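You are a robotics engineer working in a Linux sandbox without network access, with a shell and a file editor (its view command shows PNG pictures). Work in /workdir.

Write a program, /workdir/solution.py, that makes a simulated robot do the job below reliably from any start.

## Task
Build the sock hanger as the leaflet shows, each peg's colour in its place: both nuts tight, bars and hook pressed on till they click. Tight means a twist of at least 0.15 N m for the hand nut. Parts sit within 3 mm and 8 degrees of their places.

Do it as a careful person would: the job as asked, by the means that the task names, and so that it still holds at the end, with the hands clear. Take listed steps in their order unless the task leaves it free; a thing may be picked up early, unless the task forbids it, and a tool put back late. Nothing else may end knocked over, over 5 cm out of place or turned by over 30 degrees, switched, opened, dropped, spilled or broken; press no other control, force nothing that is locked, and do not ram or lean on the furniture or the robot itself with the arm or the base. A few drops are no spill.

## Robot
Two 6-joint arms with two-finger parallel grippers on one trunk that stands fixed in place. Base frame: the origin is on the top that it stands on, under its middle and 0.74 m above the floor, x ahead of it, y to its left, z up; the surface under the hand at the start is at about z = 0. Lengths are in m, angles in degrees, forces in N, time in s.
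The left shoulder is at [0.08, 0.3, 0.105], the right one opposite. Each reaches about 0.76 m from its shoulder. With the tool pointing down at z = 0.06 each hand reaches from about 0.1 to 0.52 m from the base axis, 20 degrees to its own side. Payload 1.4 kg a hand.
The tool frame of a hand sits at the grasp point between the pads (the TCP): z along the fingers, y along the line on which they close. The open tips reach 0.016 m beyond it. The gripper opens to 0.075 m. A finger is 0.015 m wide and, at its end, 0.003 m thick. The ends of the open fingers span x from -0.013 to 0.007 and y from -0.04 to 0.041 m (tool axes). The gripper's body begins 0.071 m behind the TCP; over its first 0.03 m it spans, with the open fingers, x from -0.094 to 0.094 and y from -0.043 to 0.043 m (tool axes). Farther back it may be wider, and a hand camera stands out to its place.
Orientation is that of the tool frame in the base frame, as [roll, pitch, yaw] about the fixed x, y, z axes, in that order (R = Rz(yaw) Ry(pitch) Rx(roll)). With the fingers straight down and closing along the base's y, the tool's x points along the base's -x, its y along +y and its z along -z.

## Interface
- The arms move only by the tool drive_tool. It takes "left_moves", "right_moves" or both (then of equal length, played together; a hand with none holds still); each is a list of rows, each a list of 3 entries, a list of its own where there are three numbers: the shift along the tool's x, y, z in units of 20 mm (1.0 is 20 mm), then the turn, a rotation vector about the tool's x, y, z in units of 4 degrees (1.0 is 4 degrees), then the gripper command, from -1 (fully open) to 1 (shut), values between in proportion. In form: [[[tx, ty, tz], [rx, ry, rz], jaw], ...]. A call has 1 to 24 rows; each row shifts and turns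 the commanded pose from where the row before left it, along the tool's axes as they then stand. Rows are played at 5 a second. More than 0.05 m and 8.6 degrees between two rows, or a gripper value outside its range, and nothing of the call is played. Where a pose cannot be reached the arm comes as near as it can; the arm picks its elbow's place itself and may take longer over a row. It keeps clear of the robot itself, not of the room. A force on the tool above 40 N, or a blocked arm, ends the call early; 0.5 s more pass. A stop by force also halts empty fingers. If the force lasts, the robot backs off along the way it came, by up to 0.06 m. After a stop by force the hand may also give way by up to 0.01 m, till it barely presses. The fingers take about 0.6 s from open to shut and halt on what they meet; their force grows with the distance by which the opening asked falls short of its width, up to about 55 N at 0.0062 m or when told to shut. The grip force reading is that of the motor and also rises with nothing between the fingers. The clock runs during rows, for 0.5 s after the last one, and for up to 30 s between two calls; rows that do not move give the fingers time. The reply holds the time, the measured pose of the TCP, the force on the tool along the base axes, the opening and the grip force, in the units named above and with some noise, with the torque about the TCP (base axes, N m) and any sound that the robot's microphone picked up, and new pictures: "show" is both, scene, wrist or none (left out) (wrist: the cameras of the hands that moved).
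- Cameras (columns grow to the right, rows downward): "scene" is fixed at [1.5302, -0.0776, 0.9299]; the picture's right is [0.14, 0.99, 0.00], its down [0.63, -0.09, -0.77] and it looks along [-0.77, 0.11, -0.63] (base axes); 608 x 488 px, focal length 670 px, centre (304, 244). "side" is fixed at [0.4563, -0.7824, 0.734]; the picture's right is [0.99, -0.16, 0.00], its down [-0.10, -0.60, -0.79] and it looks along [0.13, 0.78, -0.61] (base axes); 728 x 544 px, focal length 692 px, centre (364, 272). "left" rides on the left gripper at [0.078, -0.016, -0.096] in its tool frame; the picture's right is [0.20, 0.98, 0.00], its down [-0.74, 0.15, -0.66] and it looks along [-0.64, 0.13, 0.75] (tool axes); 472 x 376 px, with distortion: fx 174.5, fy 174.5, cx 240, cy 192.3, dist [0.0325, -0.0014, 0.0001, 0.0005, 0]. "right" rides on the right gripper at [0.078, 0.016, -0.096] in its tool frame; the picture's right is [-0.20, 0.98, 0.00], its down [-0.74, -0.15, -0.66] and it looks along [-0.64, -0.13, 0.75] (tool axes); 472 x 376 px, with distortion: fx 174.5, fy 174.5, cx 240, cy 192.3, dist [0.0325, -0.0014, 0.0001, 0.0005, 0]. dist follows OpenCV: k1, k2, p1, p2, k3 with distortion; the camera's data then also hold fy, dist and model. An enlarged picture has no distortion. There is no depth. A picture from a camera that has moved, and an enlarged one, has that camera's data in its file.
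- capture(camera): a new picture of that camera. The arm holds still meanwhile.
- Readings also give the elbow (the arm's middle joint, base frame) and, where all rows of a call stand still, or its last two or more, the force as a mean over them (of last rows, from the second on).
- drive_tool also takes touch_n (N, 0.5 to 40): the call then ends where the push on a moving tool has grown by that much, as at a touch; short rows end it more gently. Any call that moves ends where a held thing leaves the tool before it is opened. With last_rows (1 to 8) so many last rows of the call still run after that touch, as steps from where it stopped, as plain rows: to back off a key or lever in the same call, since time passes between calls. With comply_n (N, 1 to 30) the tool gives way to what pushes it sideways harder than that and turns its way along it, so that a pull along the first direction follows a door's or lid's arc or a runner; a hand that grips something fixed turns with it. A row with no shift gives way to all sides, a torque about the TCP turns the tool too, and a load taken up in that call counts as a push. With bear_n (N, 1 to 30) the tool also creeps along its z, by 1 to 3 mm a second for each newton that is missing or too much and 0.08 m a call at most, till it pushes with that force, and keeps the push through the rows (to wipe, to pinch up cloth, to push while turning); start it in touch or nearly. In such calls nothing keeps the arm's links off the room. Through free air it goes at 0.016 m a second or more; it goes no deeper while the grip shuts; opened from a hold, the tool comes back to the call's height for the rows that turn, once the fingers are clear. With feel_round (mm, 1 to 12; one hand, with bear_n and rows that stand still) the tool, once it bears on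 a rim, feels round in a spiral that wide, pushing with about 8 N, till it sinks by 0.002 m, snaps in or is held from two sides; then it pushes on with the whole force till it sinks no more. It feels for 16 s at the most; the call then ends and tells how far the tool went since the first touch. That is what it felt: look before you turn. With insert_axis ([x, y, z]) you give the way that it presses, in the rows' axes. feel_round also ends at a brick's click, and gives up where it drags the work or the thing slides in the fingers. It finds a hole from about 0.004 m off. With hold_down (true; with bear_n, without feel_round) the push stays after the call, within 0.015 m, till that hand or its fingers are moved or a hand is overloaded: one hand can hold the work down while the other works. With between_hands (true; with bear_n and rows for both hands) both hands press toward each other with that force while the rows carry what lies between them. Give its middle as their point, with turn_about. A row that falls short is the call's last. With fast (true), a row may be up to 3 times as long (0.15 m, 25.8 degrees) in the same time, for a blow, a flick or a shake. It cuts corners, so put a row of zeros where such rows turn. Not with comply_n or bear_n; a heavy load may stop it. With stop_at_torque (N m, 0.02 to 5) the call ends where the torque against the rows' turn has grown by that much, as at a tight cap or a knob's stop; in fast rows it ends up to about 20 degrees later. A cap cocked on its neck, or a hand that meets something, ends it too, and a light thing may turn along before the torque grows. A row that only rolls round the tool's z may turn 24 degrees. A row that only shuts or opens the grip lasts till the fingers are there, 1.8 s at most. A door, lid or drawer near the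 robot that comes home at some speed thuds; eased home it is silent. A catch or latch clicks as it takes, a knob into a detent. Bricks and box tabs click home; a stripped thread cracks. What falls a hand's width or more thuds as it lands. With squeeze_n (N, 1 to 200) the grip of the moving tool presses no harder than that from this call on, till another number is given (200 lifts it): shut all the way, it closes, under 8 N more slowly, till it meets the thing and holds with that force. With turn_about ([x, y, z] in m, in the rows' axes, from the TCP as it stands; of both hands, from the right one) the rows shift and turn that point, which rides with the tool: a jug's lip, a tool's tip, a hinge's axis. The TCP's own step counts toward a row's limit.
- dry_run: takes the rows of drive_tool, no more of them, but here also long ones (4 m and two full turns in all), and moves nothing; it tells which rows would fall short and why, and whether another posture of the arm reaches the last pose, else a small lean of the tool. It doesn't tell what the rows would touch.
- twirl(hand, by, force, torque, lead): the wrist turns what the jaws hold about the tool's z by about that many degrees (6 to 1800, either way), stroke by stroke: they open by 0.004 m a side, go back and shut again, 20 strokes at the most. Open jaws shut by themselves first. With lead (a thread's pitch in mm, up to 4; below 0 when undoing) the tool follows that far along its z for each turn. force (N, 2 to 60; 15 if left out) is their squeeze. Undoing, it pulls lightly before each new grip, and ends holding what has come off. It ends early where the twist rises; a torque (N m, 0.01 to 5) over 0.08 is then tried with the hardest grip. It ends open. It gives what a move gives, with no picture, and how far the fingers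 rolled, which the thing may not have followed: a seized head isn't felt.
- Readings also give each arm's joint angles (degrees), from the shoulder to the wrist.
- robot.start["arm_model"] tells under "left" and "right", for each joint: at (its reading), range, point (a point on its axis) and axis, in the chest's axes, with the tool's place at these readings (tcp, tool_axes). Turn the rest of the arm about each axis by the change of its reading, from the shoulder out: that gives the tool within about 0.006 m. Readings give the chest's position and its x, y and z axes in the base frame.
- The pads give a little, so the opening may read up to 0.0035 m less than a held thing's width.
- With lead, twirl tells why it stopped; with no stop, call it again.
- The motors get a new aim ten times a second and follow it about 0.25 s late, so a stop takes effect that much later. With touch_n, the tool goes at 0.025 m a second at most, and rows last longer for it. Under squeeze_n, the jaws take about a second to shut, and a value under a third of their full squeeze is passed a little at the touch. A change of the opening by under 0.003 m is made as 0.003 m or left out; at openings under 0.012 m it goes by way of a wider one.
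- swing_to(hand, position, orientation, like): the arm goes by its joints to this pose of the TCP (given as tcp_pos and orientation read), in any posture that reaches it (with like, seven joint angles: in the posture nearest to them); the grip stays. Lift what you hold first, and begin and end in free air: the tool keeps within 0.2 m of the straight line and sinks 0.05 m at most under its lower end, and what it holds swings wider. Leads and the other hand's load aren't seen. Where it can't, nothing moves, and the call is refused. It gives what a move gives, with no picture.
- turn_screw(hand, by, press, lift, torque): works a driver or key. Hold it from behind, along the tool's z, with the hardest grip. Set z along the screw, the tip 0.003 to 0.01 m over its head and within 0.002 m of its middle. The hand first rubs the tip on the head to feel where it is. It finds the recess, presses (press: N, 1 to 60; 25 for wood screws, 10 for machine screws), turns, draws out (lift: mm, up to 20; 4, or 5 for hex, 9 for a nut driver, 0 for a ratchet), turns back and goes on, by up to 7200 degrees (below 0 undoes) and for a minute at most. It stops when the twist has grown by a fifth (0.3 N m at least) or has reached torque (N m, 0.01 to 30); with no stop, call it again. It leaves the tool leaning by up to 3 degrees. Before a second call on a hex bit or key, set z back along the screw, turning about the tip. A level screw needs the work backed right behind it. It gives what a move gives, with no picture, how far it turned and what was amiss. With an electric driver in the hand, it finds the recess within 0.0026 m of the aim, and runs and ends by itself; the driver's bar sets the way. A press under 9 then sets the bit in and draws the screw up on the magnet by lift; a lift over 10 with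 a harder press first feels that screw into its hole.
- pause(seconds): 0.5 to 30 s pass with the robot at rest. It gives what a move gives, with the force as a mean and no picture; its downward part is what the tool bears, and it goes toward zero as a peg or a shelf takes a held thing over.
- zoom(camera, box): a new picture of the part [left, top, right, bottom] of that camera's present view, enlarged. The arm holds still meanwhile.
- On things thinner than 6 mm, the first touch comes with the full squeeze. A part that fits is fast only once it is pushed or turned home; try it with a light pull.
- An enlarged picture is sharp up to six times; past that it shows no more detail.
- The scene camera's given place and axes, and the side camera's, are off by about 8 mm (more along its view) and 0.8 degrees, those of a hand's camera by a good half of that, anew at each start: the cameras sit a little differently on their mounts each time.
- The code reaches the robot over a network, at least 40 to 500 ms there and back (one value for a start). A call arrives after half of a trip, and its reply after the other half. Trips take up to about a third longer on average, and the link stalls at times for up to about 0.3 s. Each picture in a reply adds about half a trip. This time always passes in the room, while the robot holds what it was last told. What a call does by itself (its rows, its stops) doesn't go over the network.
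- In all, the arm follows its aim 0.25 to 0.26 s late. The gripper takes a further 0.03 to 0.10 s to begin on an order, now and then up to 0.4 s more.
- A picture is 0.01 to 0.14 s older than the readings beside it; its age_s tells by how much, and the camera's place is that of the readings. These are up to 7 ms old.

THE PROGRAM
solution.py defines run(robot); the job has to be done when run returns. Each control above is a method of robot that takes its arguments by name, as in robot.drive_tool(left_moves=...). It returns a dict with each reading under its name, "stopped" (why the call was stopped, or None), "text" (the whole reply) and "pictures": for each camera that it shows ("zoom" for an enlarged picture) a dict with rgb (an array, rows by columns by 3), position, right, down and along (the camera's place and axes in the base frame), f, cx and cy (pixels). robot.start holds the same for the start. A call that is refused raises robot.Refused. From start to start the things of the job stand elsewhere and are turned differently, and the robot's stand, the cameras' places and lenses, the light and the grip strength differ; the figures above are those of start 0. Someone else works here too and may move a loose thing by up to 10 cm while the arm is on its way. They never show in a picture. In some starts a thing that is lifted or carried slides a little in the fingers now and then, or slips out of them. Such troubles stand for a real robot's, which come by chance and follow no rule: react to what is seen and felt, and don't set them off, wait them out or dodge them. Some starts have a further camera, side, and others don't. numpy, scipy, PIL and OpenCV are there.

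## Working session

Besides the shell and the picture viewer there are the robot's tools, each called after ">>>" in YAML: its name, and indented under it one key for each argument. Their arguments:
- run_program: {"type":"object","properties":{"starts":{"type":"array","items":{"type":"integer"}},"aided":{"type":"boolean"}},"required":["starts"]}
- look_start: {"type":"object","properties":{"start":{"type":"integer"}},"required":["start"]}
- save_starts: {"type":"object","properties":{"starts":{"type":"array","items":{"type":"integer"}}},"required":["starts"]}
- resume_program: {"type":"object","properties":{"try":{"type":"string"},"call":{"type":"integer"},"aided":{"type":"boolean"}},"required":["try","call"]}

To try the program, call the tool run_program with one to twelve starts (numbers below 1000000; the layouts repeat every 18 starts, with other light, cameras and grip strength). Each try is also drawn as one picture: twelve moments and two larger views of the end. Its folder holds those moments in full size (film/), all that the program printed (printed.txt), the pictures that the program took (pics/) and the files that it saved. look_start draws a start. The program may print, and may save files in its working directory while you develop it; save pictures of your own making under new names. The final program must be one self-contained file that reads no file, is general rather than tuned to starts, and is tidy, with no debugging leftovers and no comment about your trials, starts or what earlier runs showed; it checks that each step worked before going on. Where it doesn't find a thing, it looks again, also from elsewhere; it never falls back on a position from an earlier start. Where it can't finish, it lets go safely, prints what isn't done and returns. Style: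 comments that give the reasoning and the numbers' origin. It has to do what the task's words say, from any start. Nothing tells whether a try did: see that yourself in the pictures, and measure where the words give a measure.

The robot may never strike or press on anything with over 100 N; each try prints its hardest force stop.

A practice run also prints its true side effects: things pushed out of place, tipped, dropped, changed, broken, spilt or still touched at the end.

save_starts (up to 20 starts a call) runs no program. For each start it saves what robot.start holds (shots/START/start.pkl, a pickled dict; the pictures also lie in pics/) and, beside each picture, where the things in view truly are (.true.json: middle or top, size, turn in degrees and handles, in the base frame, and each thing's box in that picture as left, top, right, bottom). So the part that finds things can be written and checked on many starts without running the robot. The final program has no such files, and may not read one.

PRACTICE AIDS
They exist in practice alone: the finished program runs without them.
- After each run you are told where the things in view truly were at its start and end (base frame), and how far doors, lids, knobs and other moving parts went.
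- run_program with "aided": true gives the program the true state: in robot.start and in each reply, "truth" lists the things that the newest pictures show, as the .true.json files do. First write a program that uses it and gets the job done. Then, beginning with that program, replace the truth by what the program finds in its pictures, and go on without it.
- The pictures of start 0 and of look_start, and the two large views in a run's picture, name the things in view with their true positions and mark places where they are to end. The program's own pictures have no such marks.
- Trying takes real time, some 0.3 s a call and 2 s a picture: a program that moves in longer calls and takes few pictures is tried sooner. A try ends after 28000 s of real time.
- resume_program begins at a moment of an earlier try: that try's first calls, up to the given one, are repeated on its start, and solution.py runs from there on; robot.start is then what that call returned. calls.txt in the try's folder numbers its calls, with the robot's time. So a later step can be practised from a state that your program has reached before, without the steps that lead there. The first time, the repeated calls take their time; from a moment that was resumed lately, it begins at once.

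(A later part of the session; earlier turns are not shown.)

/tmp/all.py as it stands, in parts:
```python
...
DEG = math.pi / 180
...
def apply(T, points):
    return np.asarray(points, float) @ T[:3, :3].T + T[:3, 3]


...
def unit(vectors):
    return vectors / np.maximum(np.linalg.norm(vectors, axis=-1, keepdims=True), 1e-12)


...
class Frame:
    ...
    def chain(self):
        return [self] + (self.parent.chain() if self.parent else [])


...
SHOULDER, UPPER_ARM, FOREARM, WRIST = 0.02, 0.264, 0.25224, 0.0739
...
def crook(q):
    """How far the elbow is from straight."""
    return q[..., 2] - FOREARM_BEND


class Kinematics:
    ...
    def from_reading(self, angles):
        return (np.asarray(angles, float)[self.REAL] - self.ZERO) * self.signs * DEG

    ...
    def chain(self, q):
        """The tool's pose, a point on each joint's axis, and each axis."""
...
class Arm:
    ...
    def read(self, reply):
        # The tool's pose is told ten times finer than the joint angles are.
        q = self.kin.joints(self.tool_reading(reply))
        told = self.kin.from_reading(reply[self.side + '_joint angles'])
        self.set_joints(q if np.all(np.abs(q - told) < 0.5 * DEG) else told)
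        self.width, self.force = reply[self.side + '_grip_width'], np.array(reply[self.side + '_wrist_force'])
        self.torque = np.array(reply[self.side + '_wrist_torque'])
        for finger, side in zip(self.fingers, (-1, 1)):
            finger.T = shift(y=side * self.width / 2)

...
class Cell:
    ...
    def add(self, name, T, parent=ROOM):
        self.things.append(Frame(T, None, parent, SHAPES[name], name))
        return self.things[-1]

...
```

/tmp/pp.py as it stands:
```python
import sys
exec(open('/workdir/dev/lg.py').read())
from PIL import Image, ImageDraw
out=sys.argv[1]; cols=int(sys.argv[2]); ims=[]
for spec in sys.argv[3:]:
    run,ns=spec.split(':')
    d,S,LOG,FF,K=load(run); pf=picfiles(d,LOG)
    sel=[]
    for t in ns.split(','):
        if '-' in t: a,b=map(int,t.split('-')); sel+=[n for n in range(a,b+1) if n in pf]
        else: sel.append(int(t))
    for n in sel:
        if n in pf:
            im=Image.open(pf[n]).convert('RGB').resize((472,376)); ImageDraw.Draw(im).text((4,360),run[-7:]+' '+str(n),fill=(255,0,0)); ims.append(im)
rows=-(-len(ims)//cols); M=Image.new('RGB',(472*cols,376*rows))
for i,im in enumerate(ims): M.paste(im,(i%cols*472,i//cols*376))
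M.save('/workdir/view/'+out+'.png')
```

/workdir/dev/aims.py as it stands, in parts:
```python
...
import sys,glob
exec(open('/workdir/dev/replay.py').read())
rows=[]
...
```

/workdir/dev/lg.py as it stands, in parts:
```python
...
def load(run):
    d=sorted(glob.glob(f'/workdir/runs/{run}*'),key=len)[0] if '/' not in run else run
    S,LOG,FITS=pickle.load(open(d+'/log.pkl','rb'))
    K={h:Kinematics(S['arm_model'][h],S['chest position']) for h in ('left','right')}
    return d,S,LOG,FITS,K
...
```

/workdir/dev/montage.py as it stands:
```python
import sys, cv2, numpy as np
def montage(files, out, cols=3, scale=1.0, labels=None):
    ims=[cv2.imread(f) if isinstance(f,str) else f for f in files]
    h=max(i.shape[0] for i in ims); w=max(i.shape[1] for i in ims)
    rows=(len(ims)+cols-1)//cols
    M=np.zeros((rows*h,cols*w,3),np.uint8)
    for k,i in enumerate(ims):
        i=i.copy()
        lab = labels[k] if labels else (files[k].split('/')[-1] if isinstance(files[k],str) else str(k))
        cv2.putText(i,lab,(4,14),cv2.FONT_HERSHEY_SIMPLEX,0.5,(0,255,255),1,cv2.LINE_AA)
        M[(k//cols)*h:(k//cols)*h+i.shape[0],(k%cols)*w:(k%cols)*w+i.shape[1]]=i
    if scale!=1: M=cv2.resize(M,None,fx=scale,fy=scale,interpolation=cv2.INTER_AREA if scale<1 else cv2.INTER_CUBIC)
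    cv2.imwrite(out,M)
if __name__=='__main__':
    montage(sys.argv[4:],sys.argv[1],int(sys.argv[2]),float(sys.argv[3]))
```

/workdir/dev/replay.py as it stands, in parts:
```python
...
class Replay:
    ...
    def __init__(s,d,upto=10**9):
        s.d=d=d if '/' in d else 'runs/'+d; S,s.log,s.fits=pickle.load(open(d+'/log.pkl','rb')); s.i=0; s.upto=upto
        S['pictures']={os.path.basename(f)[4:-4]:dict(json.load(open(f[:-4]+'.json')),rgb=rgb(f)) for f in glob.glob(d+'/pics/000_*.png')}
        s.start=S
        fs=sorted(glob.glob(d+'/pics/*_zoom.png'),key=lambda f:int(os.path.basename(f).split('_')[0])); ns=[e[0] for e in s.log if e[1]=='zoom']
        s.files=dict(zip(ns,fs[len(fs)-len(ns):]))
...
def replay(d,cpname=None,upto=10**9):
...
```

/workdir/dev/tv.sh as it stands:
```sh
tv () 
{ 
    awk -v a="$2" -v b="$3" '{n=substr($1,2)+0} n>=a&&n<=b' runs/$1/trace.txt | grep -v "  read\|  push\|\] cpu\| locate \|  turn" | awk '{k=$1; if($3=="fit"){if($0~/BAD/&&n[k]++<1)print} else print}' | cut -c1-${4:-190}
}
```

```bash
cd /workdir && . dev/tv.sh; echo S6; tv 045_start6 1098 1116 200; tv 045_start6 1168 1190 200 | head -12; echo S8; tv 045_start8 1010 1028 200;  echo S16; tv 045_start16 976 996 200; grep -n "1114\|1113" runs/045_start6/calls.txt | head
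```

```text
S6
[1100 1624s] leaflet [ -16.32 -219.75   67.12   -0.27   -0.67    1.36]
[1108 1635s] leaflet [ -15.25 -222.09    0.     -0.     -0.01   -0.13]
[1108 1635s] checkpoint back
[1108 1635s] plan hook 3.1 60 [('left', [-335.0, -85.0, 8.0], (50, 30), 148), ('left', [-0.0, 0.0, 140.0], (50, 29), 51)]
[1109 1642s] EXTRA {'left hand out of reach, approached as far as the arm can': "row 20 (row 20: the arm would meet the robot's body; short by 0.016 m and 3.0 degrees)"}
[1113 1645s] EXTRA {'left hand out of reach, approached as far as the arm can': "row 1 (row 1: the arm would meet the robot's body; short by 0.005 m and 1.0 degrees)"}
[1114 1645s] TROUBLE the left arm would not move (it found no way there; nothing moved)
[1168 1695s] TROUBLE the left arm would not move (it found no way there; nothing moved)
[1173 1699s] tray [-0.3  -0.21 -0.    0.   -0.01 -0.01]
[1175 1699s] strays []
[1177 1699s] fit 573 0.27/116 BAD[0.31, 0.22] hook:5.5,2.3(0.27/116) cpu0.0
[1178 1708s] EXTRA {'left hand out of reach, approached as far as the arm can': "row 6 (row 6: the arm can't take that pose from this posture; short by 0.005 m and 5.0 degrees)"}
[1180 1708s] fit 626 0.67/149 BAD[0.74, 0.75, 0.16] hook:0.2,0.3(0.67/149) cpu0.0
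[1180 1708s] plan hook 3.0 56 [('left', [-334.0, -84.0, 9.0], (50, -11), 149), ('left', [-1.0, 0.0, 139.0], (50, -11), 49)]
[1187 1724s]   grip [ 0.35 -0.04  0.13]
S8
[1010 1505s] strays []
[1010 1505s] checkpoint over
[1010 1505s] plan leaflet 2.0 68 [('left', [-737.0, 195.0, 0.0], (74, 66), 101), ('left', [-71.0, -169.0, 0.0], (74, 11), 44)]
[1014 1511s] leaflet [-735.32  203.93    0.     -0.     -0.01   56.27]
[1020 1519s] leaflet [-735.6   204.27   26.2    -0.92   -0.84   56.22]
[1020 1519s] noroute [ 93.81 -36.65 115.52  56.63  65.2   74.64] {'own': 25.7}
[1020 1519s] noroute [-83.06  25.26  57.35  32.53 -46.27  12.01] {}
[1020 1519s] route cpu 30.3
[1020 1519s] TROUBLE no free way for the left arm
[1025 1555s] fit 414 0.20/143 BAD[0.18, 0.22] leaflet:16.2,2.0(0.20/143) cpu0.0
[1025 1555s] leaflet 0.9310344827586207
[1025 1555s] plan leaflet 2.4 62 [('left', [-745.0, 202.0, 0.0], (74, 63), 99), ('left', [-71.0, -169.0, 0.0], (74, 11), 40)]
S16
[977 1278s] strays []
[977 1278s] checkpoint over
[977 1278s] plan leaflet 5.6 72 [('left', [-732.0, 199.0, -0.0], (74, 66), 101), ('left', [-62.0, -179.0, 0.0], (74, 14), 32)]
[981 1282s] leaflet [-735.02  204.5     0.     -0.01   -0.01   56.09]
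[988 1290s] leaflet [-733.52  210.3    31.56    0.16   -1.35   55.25]
[988 1290s] noroute [ 93.65 -36.74 114.46  57.75  66.32  75.2 ] {'own': 27.3}
[988 1290s] noroute [-83.33  32.9   45.32  38.72 -49.02   9.8 ] {}
[988 1290s] route cpu 32.8
[988 1290s] TROUBLE no free way for the left arm
[993 1325s] fit 402 0.16/173 BAD[0.09, 0.25] leaflet:26.3,1.0(0.16/173) cpu0.0
[993 1325s] leaflet 0.9370629370629371
[993 1325s] plan leaflet 7.5 75 [('left', [-733.0, 212.0, -0.0], (74, 62), 99), ('left', [-62.0, -179.0, 0.0], (74, 14), 27)]
735:735 1114.5 s drive_tool
1113:1113 1645.0 s drive_tool
1114:1114 1645.2 s zoom
```

```bash
cd /workdir && . dev/tv.sh; echo S6; tv 045_start6 160 196 200 | head -24; echo S4; tv 045_start4 694 735 200 | head -34; echo S7; tv 045_start7 556 585 200 | head -20; echo S8; tv 045_start8 902 920 200
```

```text
S6
[161 251s]   peck 7 seen [-0.02 -1.27 -1.16] [-2.91 -0.14 -1.12] base [ 0.19  0.12 -0.2  -0.73  0.01 -0.02]
[165 253s]   peck 10 seen [ 0.21 -0.45 -1.  ] [-3.68 -0.21 -1.33] base [ 0.35  0.15 -0.72 -1.02  0.02 -0.04]
[169 255s]   peck 12 seen [-3.23 -0.82 -5.5 ] [-1.38 -0.09  0.64] base [ 0.26  0.24 -1.67 -0.67 -0.   -0.1 ]
[173 257s]   peck 15 seen [-1.39 -1.08 -9.91] [-3.27 -0.38 -1.14] base [ 0.52  0.15 -0.6  -1.13  0.08  0.03]
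[173 257s]   down [ 1.94  0.22 -4.93 -0.15 -0.11  0.1 ] [0.4 0.  2. ]
[177 261s] bar [-0.15 -0.19  1.18  0.38 -1.17  1.18] spine [ 0.41 -0.34  0.3   0.48 -0.07 -0.12]
[177 261s] plan bar 3.1 58 [('right', [265.0, 0.0, 20.0], (56, 90), 40), ('right', [-80.0, -0.0, 91.0], (56, 90), 92)]
[180 266s] TROUBLE the bar is not where it was
[184 270s] tray [-0.56 -0.33 -0.    0.   -0.01 -0.01]
[186 270s] strays []
[193 276s] fit 381 0.55/509 BAD[0.74, 0.85, 0.87, 0.19, 0.72] bar:1.5,5.5(0.55/509) cpu0.1
[193 276s] roll [18.92 -0.25 11.57 -1.51]
[193 276s] plan bar 2.2 24 [('right', [224.0, 0.0, 20.0], (53, 90), 53), ('right', [-79.0, 0.0, 91.0], (53, 90), 88)]
S4
[694 1080s] STOPPED drive_tool stopped in row 3 (left hand): the torque grew by the amount asked; the commanded pose is now the measured one
[701 1086s] tray [-1.   -0.47 -0.    0.   -0.   -0.12]
[701 1086s] checkpoint nut2
[701 1086s] plan blue 7.6 188 [('left', [-272.0, -0.0, 76.0], (74, -1), 140), ('left', [134.0, 80.0, 108.0], (77, -1), 42)]
[704 1091s] fit 222 0.68/1415 BAD[0.41, 0.84] left:1.4,0.5 cam:1.0,0.1 blue:1.2,0.2(0.62/85) cpu0.3
[707 1094s] fit 223 0.68/1419 BAD[0.42, 0.85] x5 left:1.3,0.4 cam:1.1,0.1 blue:1.1,0.1(0.67/85) cpu1.2
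[709 1094s] tray [-0.04 -0.02 -0.    0.   -0.    0.01]
[709 1094s] fit 225 0.68/1415 BAD[0.43, 0.84] x5 left:1.2,0.4 cam:1.1,0.1 blue:1.2,0.1(0.64/85) cpu1.1
[710 1094s] fit 226 0.62/1948 BAD[0.44, 0.84, 0.44] x5 left:1.4,0.5 cam:1.1,0.1 blue:1.7,1.3(0.56/122) cpu3.0
[710 1094s] TROUBLE the blue is not where it was
[714 1104s] tray [-0.02  0.   -0.    0.   -0.   -0.  ]
[716 1104s] strays []
[721 1110s] plan blue 7.9 75 [('left', [-272.0, -0.0, 76.0], (71, -1), 137), ('left', [134.0, 81.0, 106.0], (73, -1), 35)]
[724 1114s] fit 243 0.73/1416 BAD[0.5, 0.88] left:1.3,0.4 cam:1.3,0.1 blue:1.1,0.5(0.74/91) cpu0.2
[727 1117s] fit 244 0.73/1411 BAD[0.49, 0.88] x5 left:1.3,0.4 cam:1.3,0.1 blue:1.1,0.3(0.71/89) cpu1.1
[729 1117s] tray [-0.3  -0.21  0.   -0.   -0.01 -0.01]
[729 1117s] fit 246 0.74/1417 BAD[0.49, 0.89] x5 left:1.0,0.4 cam:1.1,0.1 blue:1.1,0.4(0.70/92) cpu1.2
[730 1117s] fit 247 0.66/1954 BAD[0.51, 0.88, 0.48] x5 left:1.5,0.6 cam:1.1,0.1 blue:1.4,1.8(0.50/135) cpu2.8
[730 1117s] TROUBLE the blue is not where it was
[734 1126s] tray [-0.03  0.06  0.   -0.   -0.01  0.  ]
S7
[559 712s] nut [38.47  0.07  6.51] -104
[561 717s] STOPPED drive_tool stopped in row 8 (right hand): the torque grew by the amount asked; the commanded pose is now the measured one
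[568 722s] tray [-0.15 -1.52 -0.   -0.   -0.02 -0.33]
[568 722s] checkpoint nut1
[568 722s] plan nut 2.7 136 [('left', [30.0, 100.0, 8.0], (47, -13), 51), ('left', [-37.0, -0.0, 106.0], (47, 10), 74)]
[572 734s] TROUBLE the nut is not where it was
[576 737s] tray [-0.27 -0.04 -0.    0.   -0.01  0.02]
[578 737s] strays []
[580 737s] fit 224 0.13/55 BAD[0.12, 0.13] nut:0.4,0.2(0.13/55) cpu0.0
[584 750s] fit 282 0.15/81 BAD[0.15, 0.12, 0.17] nut:0.5,0.1(0.15/81) cpu0.0
[584 750s] plan nut 36.9 400 [('left', [43.0, 34.0, 8.0], (53, -48), 19), ('left', [-38.0, -0.0, 105.0], (53, 10), 84)]
[584 750s] plan nut 36.9 406 [('left', [43.0, 34.0, 8.0], (53, -48), 19), ('left', [-38.0, -0.0, 105.0], (53, 10), 84)]
S8
[902 1368s]   peck 7 seen [  0.4   -2.47 -12.49] [-0.25  0.22 -0.42] base [-0.03 -0.22 -0.14  0.04 -0.02  0.03]
[903 1370s]   down [ 0.87  0.05  7.45 -0.14  0.02 -0.16] [-1.4 -1.1  0. ]
[907 1373s] yellow [-0.13  0.17  0.16 -0.07 -0.15 -2.42] spine [-0.76  0.1  -0.14  0.55  0.19  0.05]
[907 1373s] plan yellow 3.2 174 [('right', [-272.0, 46.0, 76.0], (50, 89), 46), ('right', [-81.0, -82.0, 106.0], (50, 88), 89)]
[913 1381s]   grip [ 0.8   0.48 -1.09]
[914 1383s] TROUBLE the jaws did not close on the yellow
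[918 1386s] tray [-0.27  0.4   0.01 -0.01 -0.05  0.01]
[920 1386s] strays []
```

```bash
cd /workdir && export OMP_NUM_THREADS=1 OPENBLAS_NUM_THREADS=1 && grep -h "meet the robot" runs/04[1345]_*/trace.txt | wc -l; grep -l "meet the robot" runs/04[1345]_*/trace.txt; cat > /tmp/b.py <<'E'
import sys,glob
exec(open('/workdir/dev/replay.py').read())
np.set_printoptions(precision=0,suppress=True,linewidth=200)
c=replay('045_start6','back')
res=[]
for d in sorted(glob.glob('runs/04[1345]_start*')):
    S,LG,FF=pickle.load(open(d+'/log.pkl','rb'))
    for arm in c.arms:
        s=arm.side; kin=arm.kin
        for i,(n,name,kw,r,note) in enumerate(LG):
            if isinstance(r,dict) and s+'_joint angles' in r and (s+'_moves' in kw or kw.get('hand')==s):
                q=kin.from_reading(r[s+'_joint angles'])
                flag=any('meet the robot' in str(v) for k,v in r.items() if k.startswith(s+' hand'))
                if crook(q)>125*DEG or flag:
                    T,P,_=kin.chain(q)
                    sk=apply(T,arm.palm_skin)
                    rad=lambda p: np.hypot(*(p-kin.base)[...,:2].T)
                    up=unit(P[2]-P[1]); al=np.clip((sk-P[1])@up,0,UPPER_ARM)
                    own=np.linalg.norm(sk-P[1]-al[:,None]*up,axis=1).min()
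                    res.append((np.linalg.norm(P[4]-P[1])*1e3,d[5:],n,s[0],flag,q/DEG,(P[4]-P[1])*1e3,own*1e3))
res.sort(key=lambda e:e[0])
seen=set()
for e in res:
    if (e[1],e[4]) in seen: continue
    seen.add((e[1],e[4]))
    if e[4] or len(seen)<16: print(round(e[0]),*e[1:7],round(e[7]))
E
python3 /tmp/b.py
```

```text
12
runs/041_start15/trace.txt
runs/045_start6/trace.txt
104 043_start3 1065 l False [-17. -54. 168.  21.  31.  25.] [ 83. -26.  58.] 75
104 045_start6 1182 l False [-19. -62. 166.  26.  30.  20.] [ 71. -25.  72.] 63
106 045_start8 1057 l False [-13. -57. 166.  27.  40.  37.] [ 79. -18.  69.] 78
109 041_start6 1010 l False [-18. -59. 166.  25.  28.  25.] [ 76. -25.  74.] 66
111 043_start13 1040 l False [-22. -53. 166.  23.  26.  25.] [ 83. -33.  66.] 70
111 044_start13 1021 l False [-21. -53. 166.  22.  26.  25.] [ 84. -33.  65.] 71
112 044_start15 992 l False [ -6. -57. 160.  43.  44.  60.] [72. -7. 86.] 75
112 041_start12 962 l False [-10. -55. 164.  27.  41.  42.] [ 84. -15.  73.] 84
114 045_start12 1014 l False [-12. -50. 165.  24.  40.  39.] [ 92. -19.  65.] 86
114 044_start8 968 l False [-15. -55. 164.  28.  38.  36.] [ 83. -22.  75.] 73
114 043_start8 1130 l False [-16. -55. 164.  28.  37.  36.] [ 83. -23.  75.] 73
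115 045_start15 998 l False [-18. -50. 165.  25.  33.  36.] [ 89. -29.  66.] 79
116 041_start4 978 l False [-11. -44. 163.  30.  43.  51.] [ 97. -18.  61.] 87
116 043_start1 1429 l False [-16. -52. 164.  26.  35.  36.] [ 88. -26.  71.] 77
116 044_start14 957 l False [-11. -49. 163.  30.  45.  53.] [ 91. -18.  70.] 88
126 045_start6 1163 l True [-47. -70. 161.  28. -19. -22.] [ 42. -46. 109.] 71
137 041_start15 989 l True [-62. -58. 158.  32. -35. -35.] [ 39. -74. 108.] 89
```

```bash
cd /workdir && cat src/30_vision.py | sed -n 150,316p; python3 dev/pp.py m70 4 045_start4:702-704 045_start4:722-724 045_start8:908-916 045_start6:178-180 >/dev/null; grep -n "leaflet" runs/045_start6/trace.txt | head -12 | cut -c1-160; python3 dev/reads.py 045_start8 908 917
```

```text
        rate = np.c_[self.normal, -np.sum(self.normal * cam[:, :2], 1) / cam[:, 2]] * self.view.f / cam[:, 2:]
        return rate @ eye[:3, :3].T

    def jacobian(self, free):
        points, rate = apply(self.body.world(), self.local), self.gradient()
        out = np.zeros((len(points), 6 * len(free)))
        for i, frame in enumerate(free):
            sign = (frame in self.body.chain()) - (frame in self.view.eye.chain())
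            if sign:
                T = frame.world()
                out[:, 6 * i:6 * i + 6] = sign * np.c_[rate @ T[:3, :3], np.cross(points - T[:3, 3], rate) @ T[:3, :3]]
        return out

    def profile(self, steps, pitch, blur):
        """How much the picture looks like each point's edge, at `steps` places to either side."""
        along = np.arange(-steps - 1, steps + 2) * pitch
        total = 0
        for aside in (-1.5, 0.0, 1.5):
            at = (self.start + aside * pitch * self.normal[:, ::-1] * (1, -1))[:, None] + along[:, None] * self.normal[:, None]
            total = total + cv2.remap(self.view.features(blur), at.astype(np.float32), None, cv2.INTER_LINEAR,
                                      borderMode=cv2.BORDER_REPLICATE)
        slope = (total[:, 2:] - total[:, :-2]) * (blur + 0.7) / (6 * pitch)
        size = np.linalg.norm(slope, axis=2)
        agree = np.einsum('nsk,nk->ns', slope, self.step)
        known = self.step.any(1)[:, None]
        return np.where(known, np.clip(agree, 0, None) * 0.6 + 0.4 * size * (agree > 0), 0.6 * size)


def edge_score(strength):
    return strength / (strength + 0.04)  # a slope of 0.04 is a faint edge, some four times the grain


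def edge_peaks(strength, pitch, most=4):
    """Places (pixels) and strengths of the best few edges in each profile."""
    mid, before, after = strength[:, 1:-1], strength[:, :-2], strength[:, 2:]
    peak = np.where((mid > before) & (mid >= after) & (mid > 0.012), mid, 0)
    best = np.argsort(-peak, 1)[:, :most]
    mid, before, after, peak = (np.take_along_axis(v, best, 1) for v in (mid, before, after, peak))
    fine = 0.5 * (before - after) / np.minimum(before - 2 * mid + after, -1e-9)
    return (best + 1 - strength.shape[1] // 2 + np.clip(fine, -0.5, 0.5)) * pitch, peak


class Fit:
    """Moves the free frames, within their uncertainty, till the bodies' edges lie on edges
    in the views. `scene` is all that can hide them or lie behind them."""

    NOISE = 1.2  # pixels; more than an edge's scatter, since neighbouring points err alike

    def __init__(self, views, bodies, scene, free):
        self.views, self.bodies, self.scene, self.free = views, bodies, scene, free
        self.priors = [frame.T.copy() for frame in free]
        self.prior_cov = np.zeros((6 * len(free),) * 2)
        for i, frame in enumerate(free):
            self.prior_cov[6 * i:6 * i + 6, 6 * i:6 * i + 6] = frame.cov
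        self.prior_info = np.linalg.inv(self.prior_cov)
        self.cov, self.outlines, self.matched = self.prior_cov, [], {}
        self.random = np.random.default_rng(0)

    def draw(self, spacing):
        drawn = []
        for view in self.views:
            scene = [body for body in self.scene + view.shades if view.shows(body)]
            drawn += [Outline(view, body, scene, spacing) for body in self.bodies if body in scene]
        self.outlines = [o for o in drawn if len(o.local)]
        return bool(self.outlines)

    def strayed(self):
        return np.concatenate([pose_step(prior, frame.T) for prior, frame in zip(self.priors, self.free)])

    def move(self, step):
        for i, frame in enumerate(self.free):
            frame.T = step_pose(frame.T, step[6 * i:6 * i + 6])

    def jacobian(self):
        return np.concatenate([o.jacobian(self.free) for o in self.outlines])

    def search(self, scale):
        """Tries many poses at random and closes in on the best; this gets past wrong edges
        that would trap the refinement. Returns how widely it looked (pixels)."""
        if not self.draw(9):
            return 0.0
        J, cov = self.jacobian(), self.prior_cov * scale ** 2
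        width = float(np.clip(3 * np.percentile(np.sqrt(np.sum(J @ cov * J, 1)), 80), 4, 90))
        pitch = max(1.0, width / 24)
        steps = int(width / pitch) + 2
        strength = np.concatenate([o.profile(steps, pitch, round(max(1.0, 0.7 * pitch), 1)) for o in self.outlines])
        some = self.random.permutation(len(J))[:500]
        J, score = (J[some] / pitch).astype(np.float32), edge_score(strength[some]).astype(np.float32)
        score -= score.mean(1, keepdims=True)
        score[:, [0, -1]] = 0
        mean, strayed, rows = np.zeros(len(cov)), self.strayed(), np.arange(len(J)) * score.shape[1]
        for soften in (3.0, 2.2, 1.6, 1.2, 0.9, 0.6, 0.4):
            soft = cv2.GaussianBlur(score, (2 * int(3 * soften) + 3, 1), soften).ravel()
            trials = mean + self.random.standard_normal((1200, len(cov))) @ np.linalg.cholesky(cov).T
            at = np.clip(trials.astype(np.float32) @ J.T + steps + 0.5, 0, 2 * steps).astype(np.int32)
            far = np.sum((trials + strayed) @ self.prior_info * (trials + strayed), 1)
            best = trials[np.argsort(0.1 * far - soft[at + rows].sum(1))[:40]]
            mean, cov = best[:15].mean(0), 1.2 * np.cov(best.T) + 0.08 * cov
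        self.move(mean)
        return width

    def refine(self, widths):
        """Least squares on the nearest likely edges, with an ever narrower idea of near."""
        self.matched = {}
        if not self.draw(6):
            return
        steps = int(2.5 * widths[0]) + 2
        place, strength = edge_peaks(np.concatenate([o.profile(steps, 1.0, 0.9) for o in self.outlines]), 1.0)
        merit = edge_score(strength) * np.sqrt(strength / np.maximum(strength[:, :1], 1e-9))
        rows = np.arange(len(place))
        for width in widths:
            J = self.jacobian()
            miss = place - np.concatenate([o.offsets() for o in self.outlines])[:, None]
            likely = merit * np.exp(-0.5 * (miss / width) ** 2)
            pick = likely.argmax(1)
            miss, weight = miss[rows, pick], likely[rows, pick] / self.NOISE ** 2
            self.cov = np.linalg.inv(J.T * weight @ J + self.prior_info)
            self.move(self.cov @ (J.T @ (weight * miss) - self.prior_info @ self.strayed()))
        found = np.split((np.abs(miss) < 1.5) & (strength[rows, pick] > 0.02),
                         np.cumsum([len(o.local) for o in self.outlines])[:-1])
        self.matched = {(o.view, o.body): hit[o.plain] for o, hit in zip(self.outlines, found)}

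    def solve(self, tries=1):
        """Further tries start from poses drawn at random, and the one that finds most edges counts."""
        results = []
        for attempt in range(tries):
            if attempt:
                self.undo()
                self.move(np.linalg.cholesky(self.prior_cov) @ self.random.standard_normal(len(self.prior_cov)))
            scale = 1.0
            while self.search(scale) > 14 and scale > 0.05:
                scale *= 0.35
            self.refine((4, 3, 2.5, 2))
            self.refine((2, 1.5, 1.2, 1, 1))
            results.append((self.rating(), [frame.T for frame in self.free], self.cov, self.matched))
        _, Ts, self.cov, self.matched = best_of(results)
        for frame, T in zip(self.free, Ts):
            frame.T = T
        return self

    def support(self, body=None, view=None):
        """Which share of the expected outline was found, and how many points that is of."""
        hits = [hit for (v, b), hit in self.matched.items() if body in (None, b) and view in (None, v)]
        hits = np.concatenate(hits) if hits else np.zeros(0)
        return (float(hits.mean()) if len(hits) else 0.0), len(hits)

    def rating(self):
        support, count = self.support()
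        return support * count / (count + 15)

    def shows(self, body=None, least=0.4, view=None):
        """Whether enough of an outline was found; the fewer its points, the less they tell against it."""
        support, count = self.support(body, view)
        return support > least - 1 / math.sqrt(count + 1)

    def agrees(self):
        """A right fit finds 0.6 to 0.9 of the outlines in each view, and a wrong one 0.45 at most."""
        return all(self.shows(least=0.55, view=view) for view in self.views)

    def cov_of(self, frame):
        i = 6 * self.free.index(frame)
        return self.cov[i:i + 6, i:i + 6]

    def undo(self):
        for frame, prior in zip(self.free, self.priors):
            frame.T = prior.copy()

11:[4 0s] fit 8 0.99/211 leaflet:52.6,0.7(0.99/211) cpu0.1
12:[4 0s] fit 9 0.99/211 leaflet:49.3,3.2(0.99/211) cpu0.0
13:[4 0s] fit 10 0.99/211 leaflet:61.8,4.8(0.99/211) cpu0.0
14:[4 0s] fit 11 0.99/211 leaflet:41.3,6.1(0.99/211) cpu0.0
15:[4 0s] fit 12 0.99/211 leaflet:32.8,2.1(0.99/211) cpu0.0
16:[4 0s] fit 13 0.36/189 BAD[0.26, 0.49] leaflet:18.6,0.9(0.36/189) cpu0.0
17:[4 0s] fit 14 0.36/177 BAD[0.37, 0.35] leaflet:27.5,8.6(0.36/177) cpu0.0
18:[4 0s] fit 15 0.99/211 leaflet:37.4,5.8(0.99/211) cpu0.0
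19:[4 0s] fit 16 0.99/211 leaflet:49.2,6.7(0.99/211) cpu0.0
20:[4 0s] fit 17 0.43/198 BAD[0.44, 0.43] leaflet:22.9,0.0(0.43/198) cpu0.0
21:[4 0s] fit 18 0.99/211 leaflet:45.5,1.8(0.99/211) cpu0.0
22:[4 0s] fit 19 0.39/173 BAD[0.42, 0.36] leaflet:10.6,1.5(0.39/173) cpu0.0
908 drive_tool right 10 1377.2 [-295.2   28.2  151.9] [0.0, -1.3, 1.5] 0.0291 None None
911 drive_tool right 3 1379.6 [-292.8   37.3  129.7] [-3.0, -6.2, -2.2] 0.0291 None None
913 swing_to right 0 1381.0 [-294.1   36.1  124.8] [-0.3, -2.1, 1.0] 0.0291 None None
914 drive_tool right 1 1383.2 [-293.9   35.3  121.9] [-1.4, -3.3, 1.1] 0.02 None None
915 drive_tool right 1 1384.3 [-293.8   35.3  121.9] [-0.6, -2.3, -0.2] 0.0281 None None
916 drive_tool right 3 1385.8 [-293.1   26.4  150.4] [2.4, 4.7, 0.8] 0.0281 None None
```

View /workdir/view/m70.png

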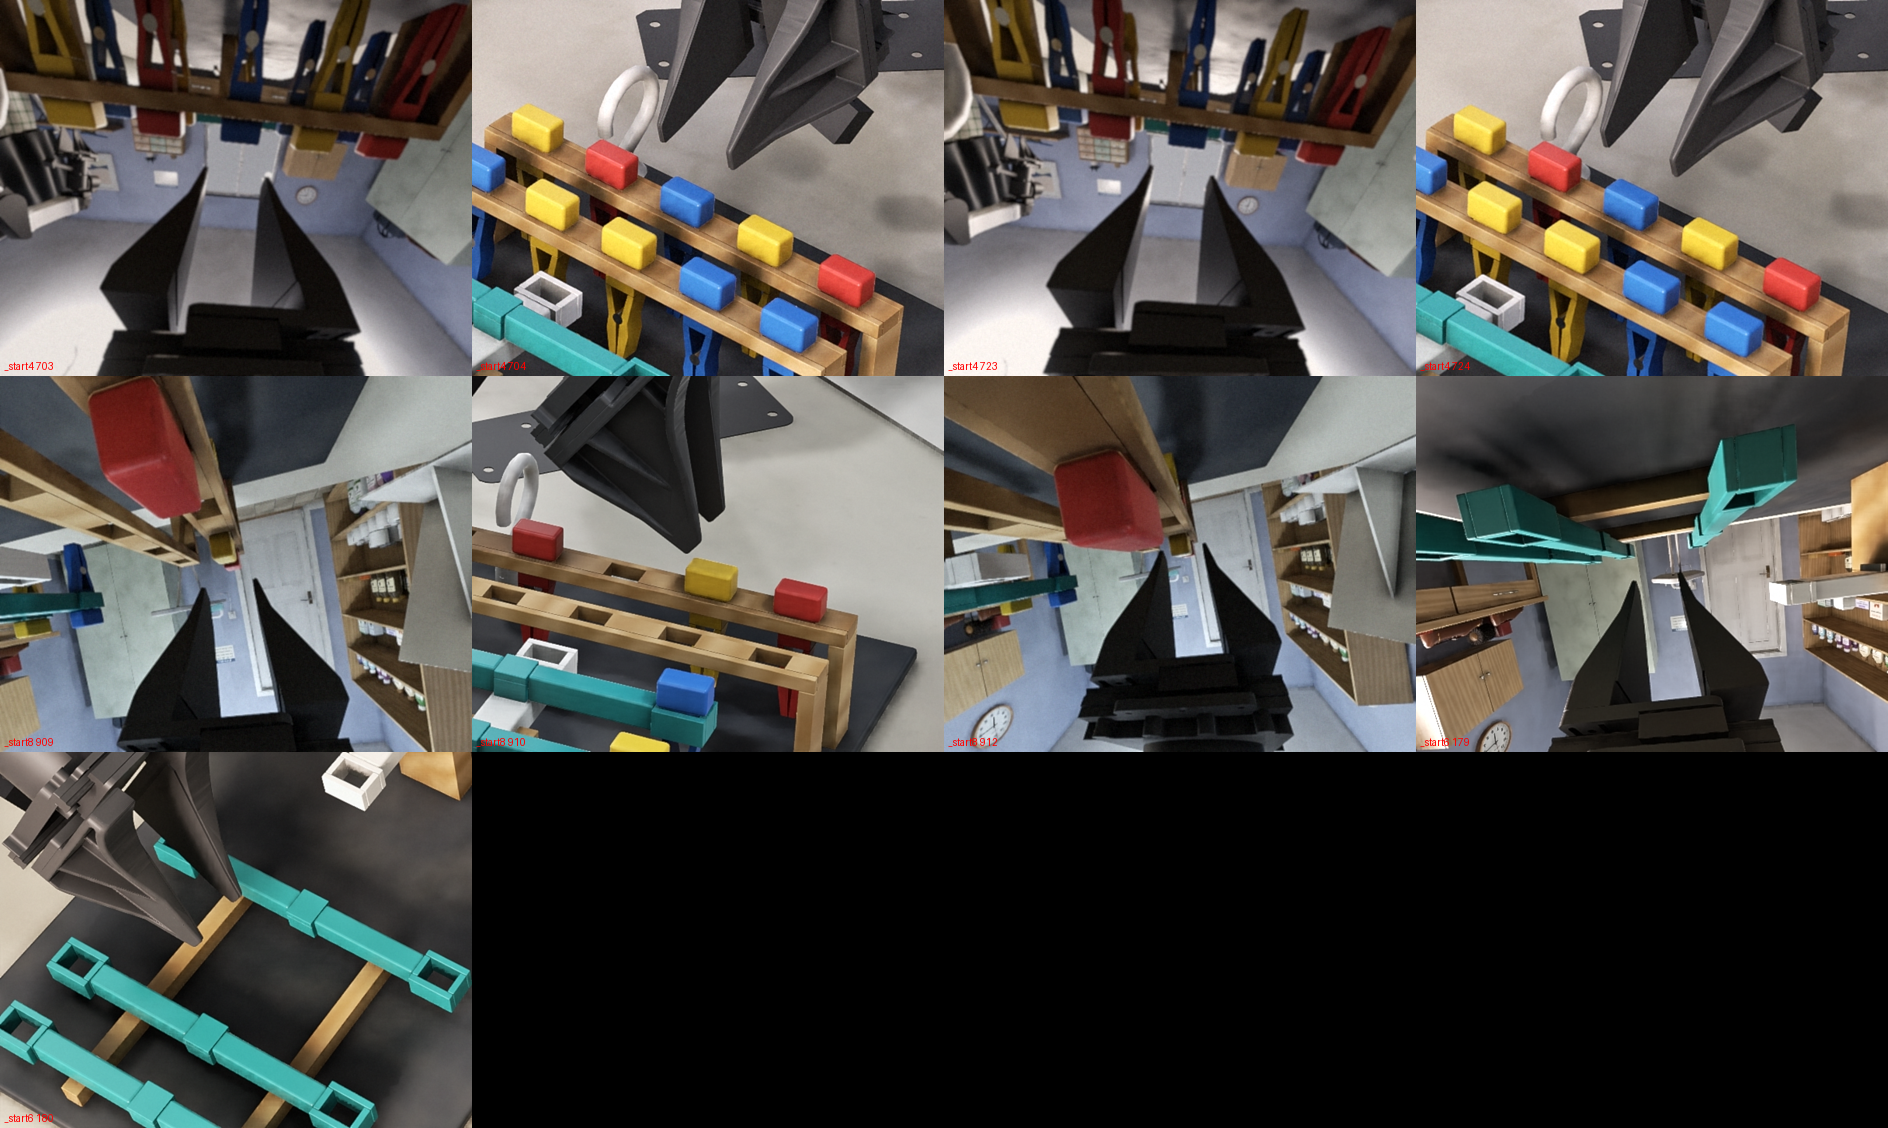

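```bash
cd /workdir && grep -n "meet the robot" runs/041_start15/trace.txt | cut -c1-200; grep -n "leaflet \[\|plan leaflet" runs/045_start6/trace.txt | cut -c1-160; sed -n 1,149p src/30_vision.py
```

```text
765:[986 1481s] EXTRA {'left hand out of reach, approached as far as the arm can': "row 21 (row 21: the arm would meet the robot's body; short by 0.018 m and 3.0 degrees)"}
767:[989 1483s] EXTRA {'left hand out of reach, approached as far as the arm can': "row 1 (row 1: the arm would meet the robot's body; short by 0.008 m and 1.0 degrees)"}
893:[1003 1507s] EXTRA {'left hand out of reach, approached as far as the arm can': "row 6 (row 6: the arm would meet the robot's body; short by 0.008 m and 2.0 degrees)"}
895:[1006 1510s] EXTRA {'left hand out of reach, approached as far as the arm can': "row 1 (row 1: the arm would meet the robot's body; short by 0.01 m and 1.0 degrees)"}
337:[46 107s] plan leaflet 1.5 54 [('left', [-64.0, -174.0, -0.0], (71, 11), 51), ('left', [-743.0, 190.0, 0.0], (71, 67), 91)]
339:[50 118s] leaflet [ -14.15 -218.59    0.     -0.     -0.      0.16]
341:[55 126s] leaflet [  -9.93 -209.34   36.75    1.56   -0.47    1.11]
344:[60 143s] leaflet [-686.46  149.92   63.64   -0.34   -3.     56.74]
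346:[68 153s] leaflet [-702.16  144.04    0.     -0.01   -0.     56.13]
967:[1085 1593s] plan leaflet 1.9 78 [('left', [-753.0, 187.0, 0.0], (74, 66), 102), ('left', [-61.0, -169.0, 0.0], (74, 10), 45)]
969:[1089 1598s] leaflet [-701.92  143.03    0.     -0.01   -0.01   56.25]
971:[1095 1606s] leaflet [-697.84  147.35   36.13    0.38   -0.86   56.79]
974:[1100 1624s] leaflet [ -16.32 -219.75   67.12   -0.27   -0.67    1.36]
976:[1108 1635s] leaflet [ -15.25 -222.09    0.     -0.     -0.01   -0.13]

# ---------------------------------------------------------------- fitting shapes to pictures

class Frame:
    """A pose that is known only so well (cov), perhaps riding on another frame."""

    def __init__(self, T, cov=None, parent=None, shape=None, name=''):
        self.T, self.cov, self.parent, self.shape, self.name = T, cov, parent, shape, name

    def world(self):
        return self.T if self.parent is None else self.parent.world() @ self.T

    def chain(self):
        return [self] + (self.parent.chain() if self.parent else [])


ROOM = Frame(np.eye(4))


def colour_features(rgb):
    """Log brightness and two chroma values; shading changes only the first."""
    rgb = np.asarray(rgb, np.float32) + 14  # the offset keeps the grain of dark areas small
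    total = rgb.sum(-1)
    return np.stack([0.5 * np.log(total), 2.2 * (rgb[..., 0] - rgb[..., 2]) / total,
                     1.3 * (2 * rgb[..., 1] - rgb[..., 0] - rgb[..., 2]) / total], -1)


PAINT_FEATURES = colour_features(list(PAINT.values()))


def camera_pose(picture):
    axes = np.array([picture['right'], picture['down'], picture['along']], float).T
    return pose(Rotation.from_matrix(axes).as_matrix(), picture['position'])


class View:
    """A picture without distortion, and the frame of the camera that took it."""

    def __init__(self, picture, eye):
        self.rgb, self.eye = np.asarray(picture['rgb']), eye
        self.f, self.centre = picture['f'], np.array([picture['cx'], picture['cy']]) - 0.5
        self.size = np.array(self.rgb.shape[1::-1])
        self.blurred, self.shades = {}, []

    def features(self, blur):
        if blur not in self.blurred:
            self.blurred[blur] = colour_features(cv2.GaussianBlur(self.rgb.astype(np.float32), (0, 0), blur))
        return self.blurred[blur]

    def pixels(self, points):
        local = apply(inv(self.eye.world()), points)
        return self.centre + self.f * local[..., :2] / np.maximum(local[..., 2:], 1e-3)

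    def rays(self, pixels):
        flat = (np.asarray(pixels, float) - self.centre) / self.f
        return unit(np.concatenate([flat, np.ones_like(flat[..., :1])], -1)) @ self.eye.world()[:3, :3].T

    def shows(self, body):
        """Whether the ball round a body reaches into the picture."""
        x, y, z = apply(inv(self.eye.world()) @ body.world(), body.shape.middle)
        low, high = -self.centre / self.f, (self.size - self.centre) / self.f
        inside = np.r_[(x, y) - low * z, high * z - (x, y)] / np.hypot(1, np.r_[low, high])
        return min(inside.min(), z) > -body.shape.radius

    def on_level(self, pixels, height):
        rays, origin = self.rays(pixels), self.eye.world()[:3, 3]
        return origin + rays * (height - origin[2]) / rays[..., 2:]


def first_hits(bodies, origin, rays, own=None, skip=None):
    distance, paint = np.full(len(rays), np.inf), np.full(len(rays), -1)
    for body in bodies:
        T = body.world()
        start = (origin - T[:3, 3]) @ T[:3, :3]
        to_middle = T[:3, :3] @ (body.shape.middle - start)
        beside = to_middle @ to_middle - np.maximum(rays @ to_middle, 0) ** 2
        near = np.nonzero(beside < body.shape.radius ** 2)[0]
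        if len(near):
            d, p = body.shape.cast(start, rays[near] @ T[:3, :3], skip[near] if body is own else None)
            paint[near], distance[near] = np.where(d < distance[near], p, paint[near]), np.minimum(d, distance[near])
    return distance, paint


class Outline:
    """Points along those edges of a body that a view should show, with the colour step
    that is to be expected across each."""

    def __init__(self, view, body, scene, spacing):
        self.view, self.body = view, body
        shape, to_body = body.shape, inv(body.world()) @ view.eye.world()
        eye, to_cam = to_body[:3, 3], inv(to_body)
        sight = (shape.a + shape.b) / 2 - eye
        front1, front2 = np.sum(shape.n1 * sight, 1) < 0, np.sum(shape.n2 * sight, 1) < 0
        edges = np.nonzero(shape.drawn & ((front1 != front2) | (front1 & shape.sharp)))[0]
        a, b = apply(to_cam, shape.a[edges]), apply(to_cam, shape.b[edges])

        # Cut the edges to the field of view, then space the points evenly in the picture.
        low, high = (4 - view.centre) / view.f, (view.size - 5 - view.centre) / view.f
        walls = np.array([[1, 0, -low[0]], [-1, 0, high[0]], [0, 1, -low[1]], [0, -1, high[1]], [0, 0, 1]]).T
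        room_a, room_b = (p @ walls - [0, 0, 0, 0, 0.015] for p in (a, b))
        cut = room_a / np.where(room_a == room_b, 1e-12, room_a - room_b)
        t0, t1 = np.where(room_a < 0, cut, 0).max(1), np.where(room_b < 0, cut, 1).min(1)
        keep = (t0 < t1) & ~((room_a < 0) & (room_b < 0)).any(1)
        edges, a, b, t0, t1 = edges[keep], a[keep], b[keep], t0[keep], t1[keep]
        a, b = a + t0[:, None] * (b - a), a + t1[:, None] * (b - a)
        length = view.f * np.linalg.norm(a[:, :2] / a[:, 2:] - b[:, :2] / b[:, 2:], axis=1)
        count = np.floor(length / spacing + (edges * 0.618) % 1).astype(int)
        which = np.repeat(np.arange(len(edges)), count)
        s = (np.arange(len(which)) - np.repeat(np.cumsum(count) - count, count) + 0.5) / count[which]
        s = s * a[which, 2] / (s * a[which, 2] + (1 - s) * b[which, 2])
        edge, t = edges[which], t0[which] + s * (t1 - t0)[which]

        # A rounded edge shows where the line of sight grazes it; a crease shows at its crest.
        run = shape.b[edge] - shape.a[edge]
        core = shape.a[edge] + t[:, None] * run
        crest = unit(shape.n1[edge] + shape.n2[edge])
        out = unit(np.cross(run, core - eye))
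        out *= np.where(np.sum(out * crest, 1) < 0, -1, 1)[:, None]
        rim = (front1 != front2)[edge]
        bulge = np.where(rim[:, None], out, crest)
        local = core + shape.r[edge, None] * bulge
        sight = (local - eye) @ body.world()[:3, :3].T
        distance = np.linalg.norm(sight, axis=1)
        behind, paint = first_hits(scene, view.eye.world()[:3, 3], unit(sight), body, shape.owner[edge])
        own = shape.paints[shape.owner[edge]]
        slack = 0.8 * MM + 1.5 * shape.r[edge]
        seen = (behind > distance - slack) & ~((behind < distance + slack) & (paint == own))

        # Shading can reverse a small step in brightness, but hardly a large one, nor one in hue.
        step = np.where((rim & (paint >= 0))[:, None], PAINT_FEATURES[paint] - PAINT_FEATURES[own], 0)
        step[:, 1:] = np.where((rim & (paint < 0))[:, None], -PAINT_FEATURES[own, 1:], step[:, 1:])
        hued = np.linalg.norm(step[:, 1:], axis=1) > 0.3
        step[:, 0] *= np.where(hued, 0.2, np.abs(step[:, 0]) > 0.3)
        step[~hued, 1:] = 0
        self.step = unit(step)[seen]
        self.plain = (rim & (paint != own))[seen]
        self.local, self.edge, self.t, self.bulge = local[seen], edge[seen], t[seen], bulge[seen]
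        normal = (out @ to_cam[:3, :3].T)[seen]
        self.normal = unit(normal[:, :2])
        self.start = view.pixels(apply(body.world(), self.local))

    def offsets(self):
        """How far each point lies outside the place where it was drawn (pixels)."""
        return np.sum((self.view.pixels(apply(self.body.world(), self.local)) - self.start) * self.normal, 1)

    def gradient(self):
        """The change of the offsets as the points move along the base axes."""
        eye = self.view.eye.world()
        cam = apply(inv(eye) @ self.body.world(), self.local)
```

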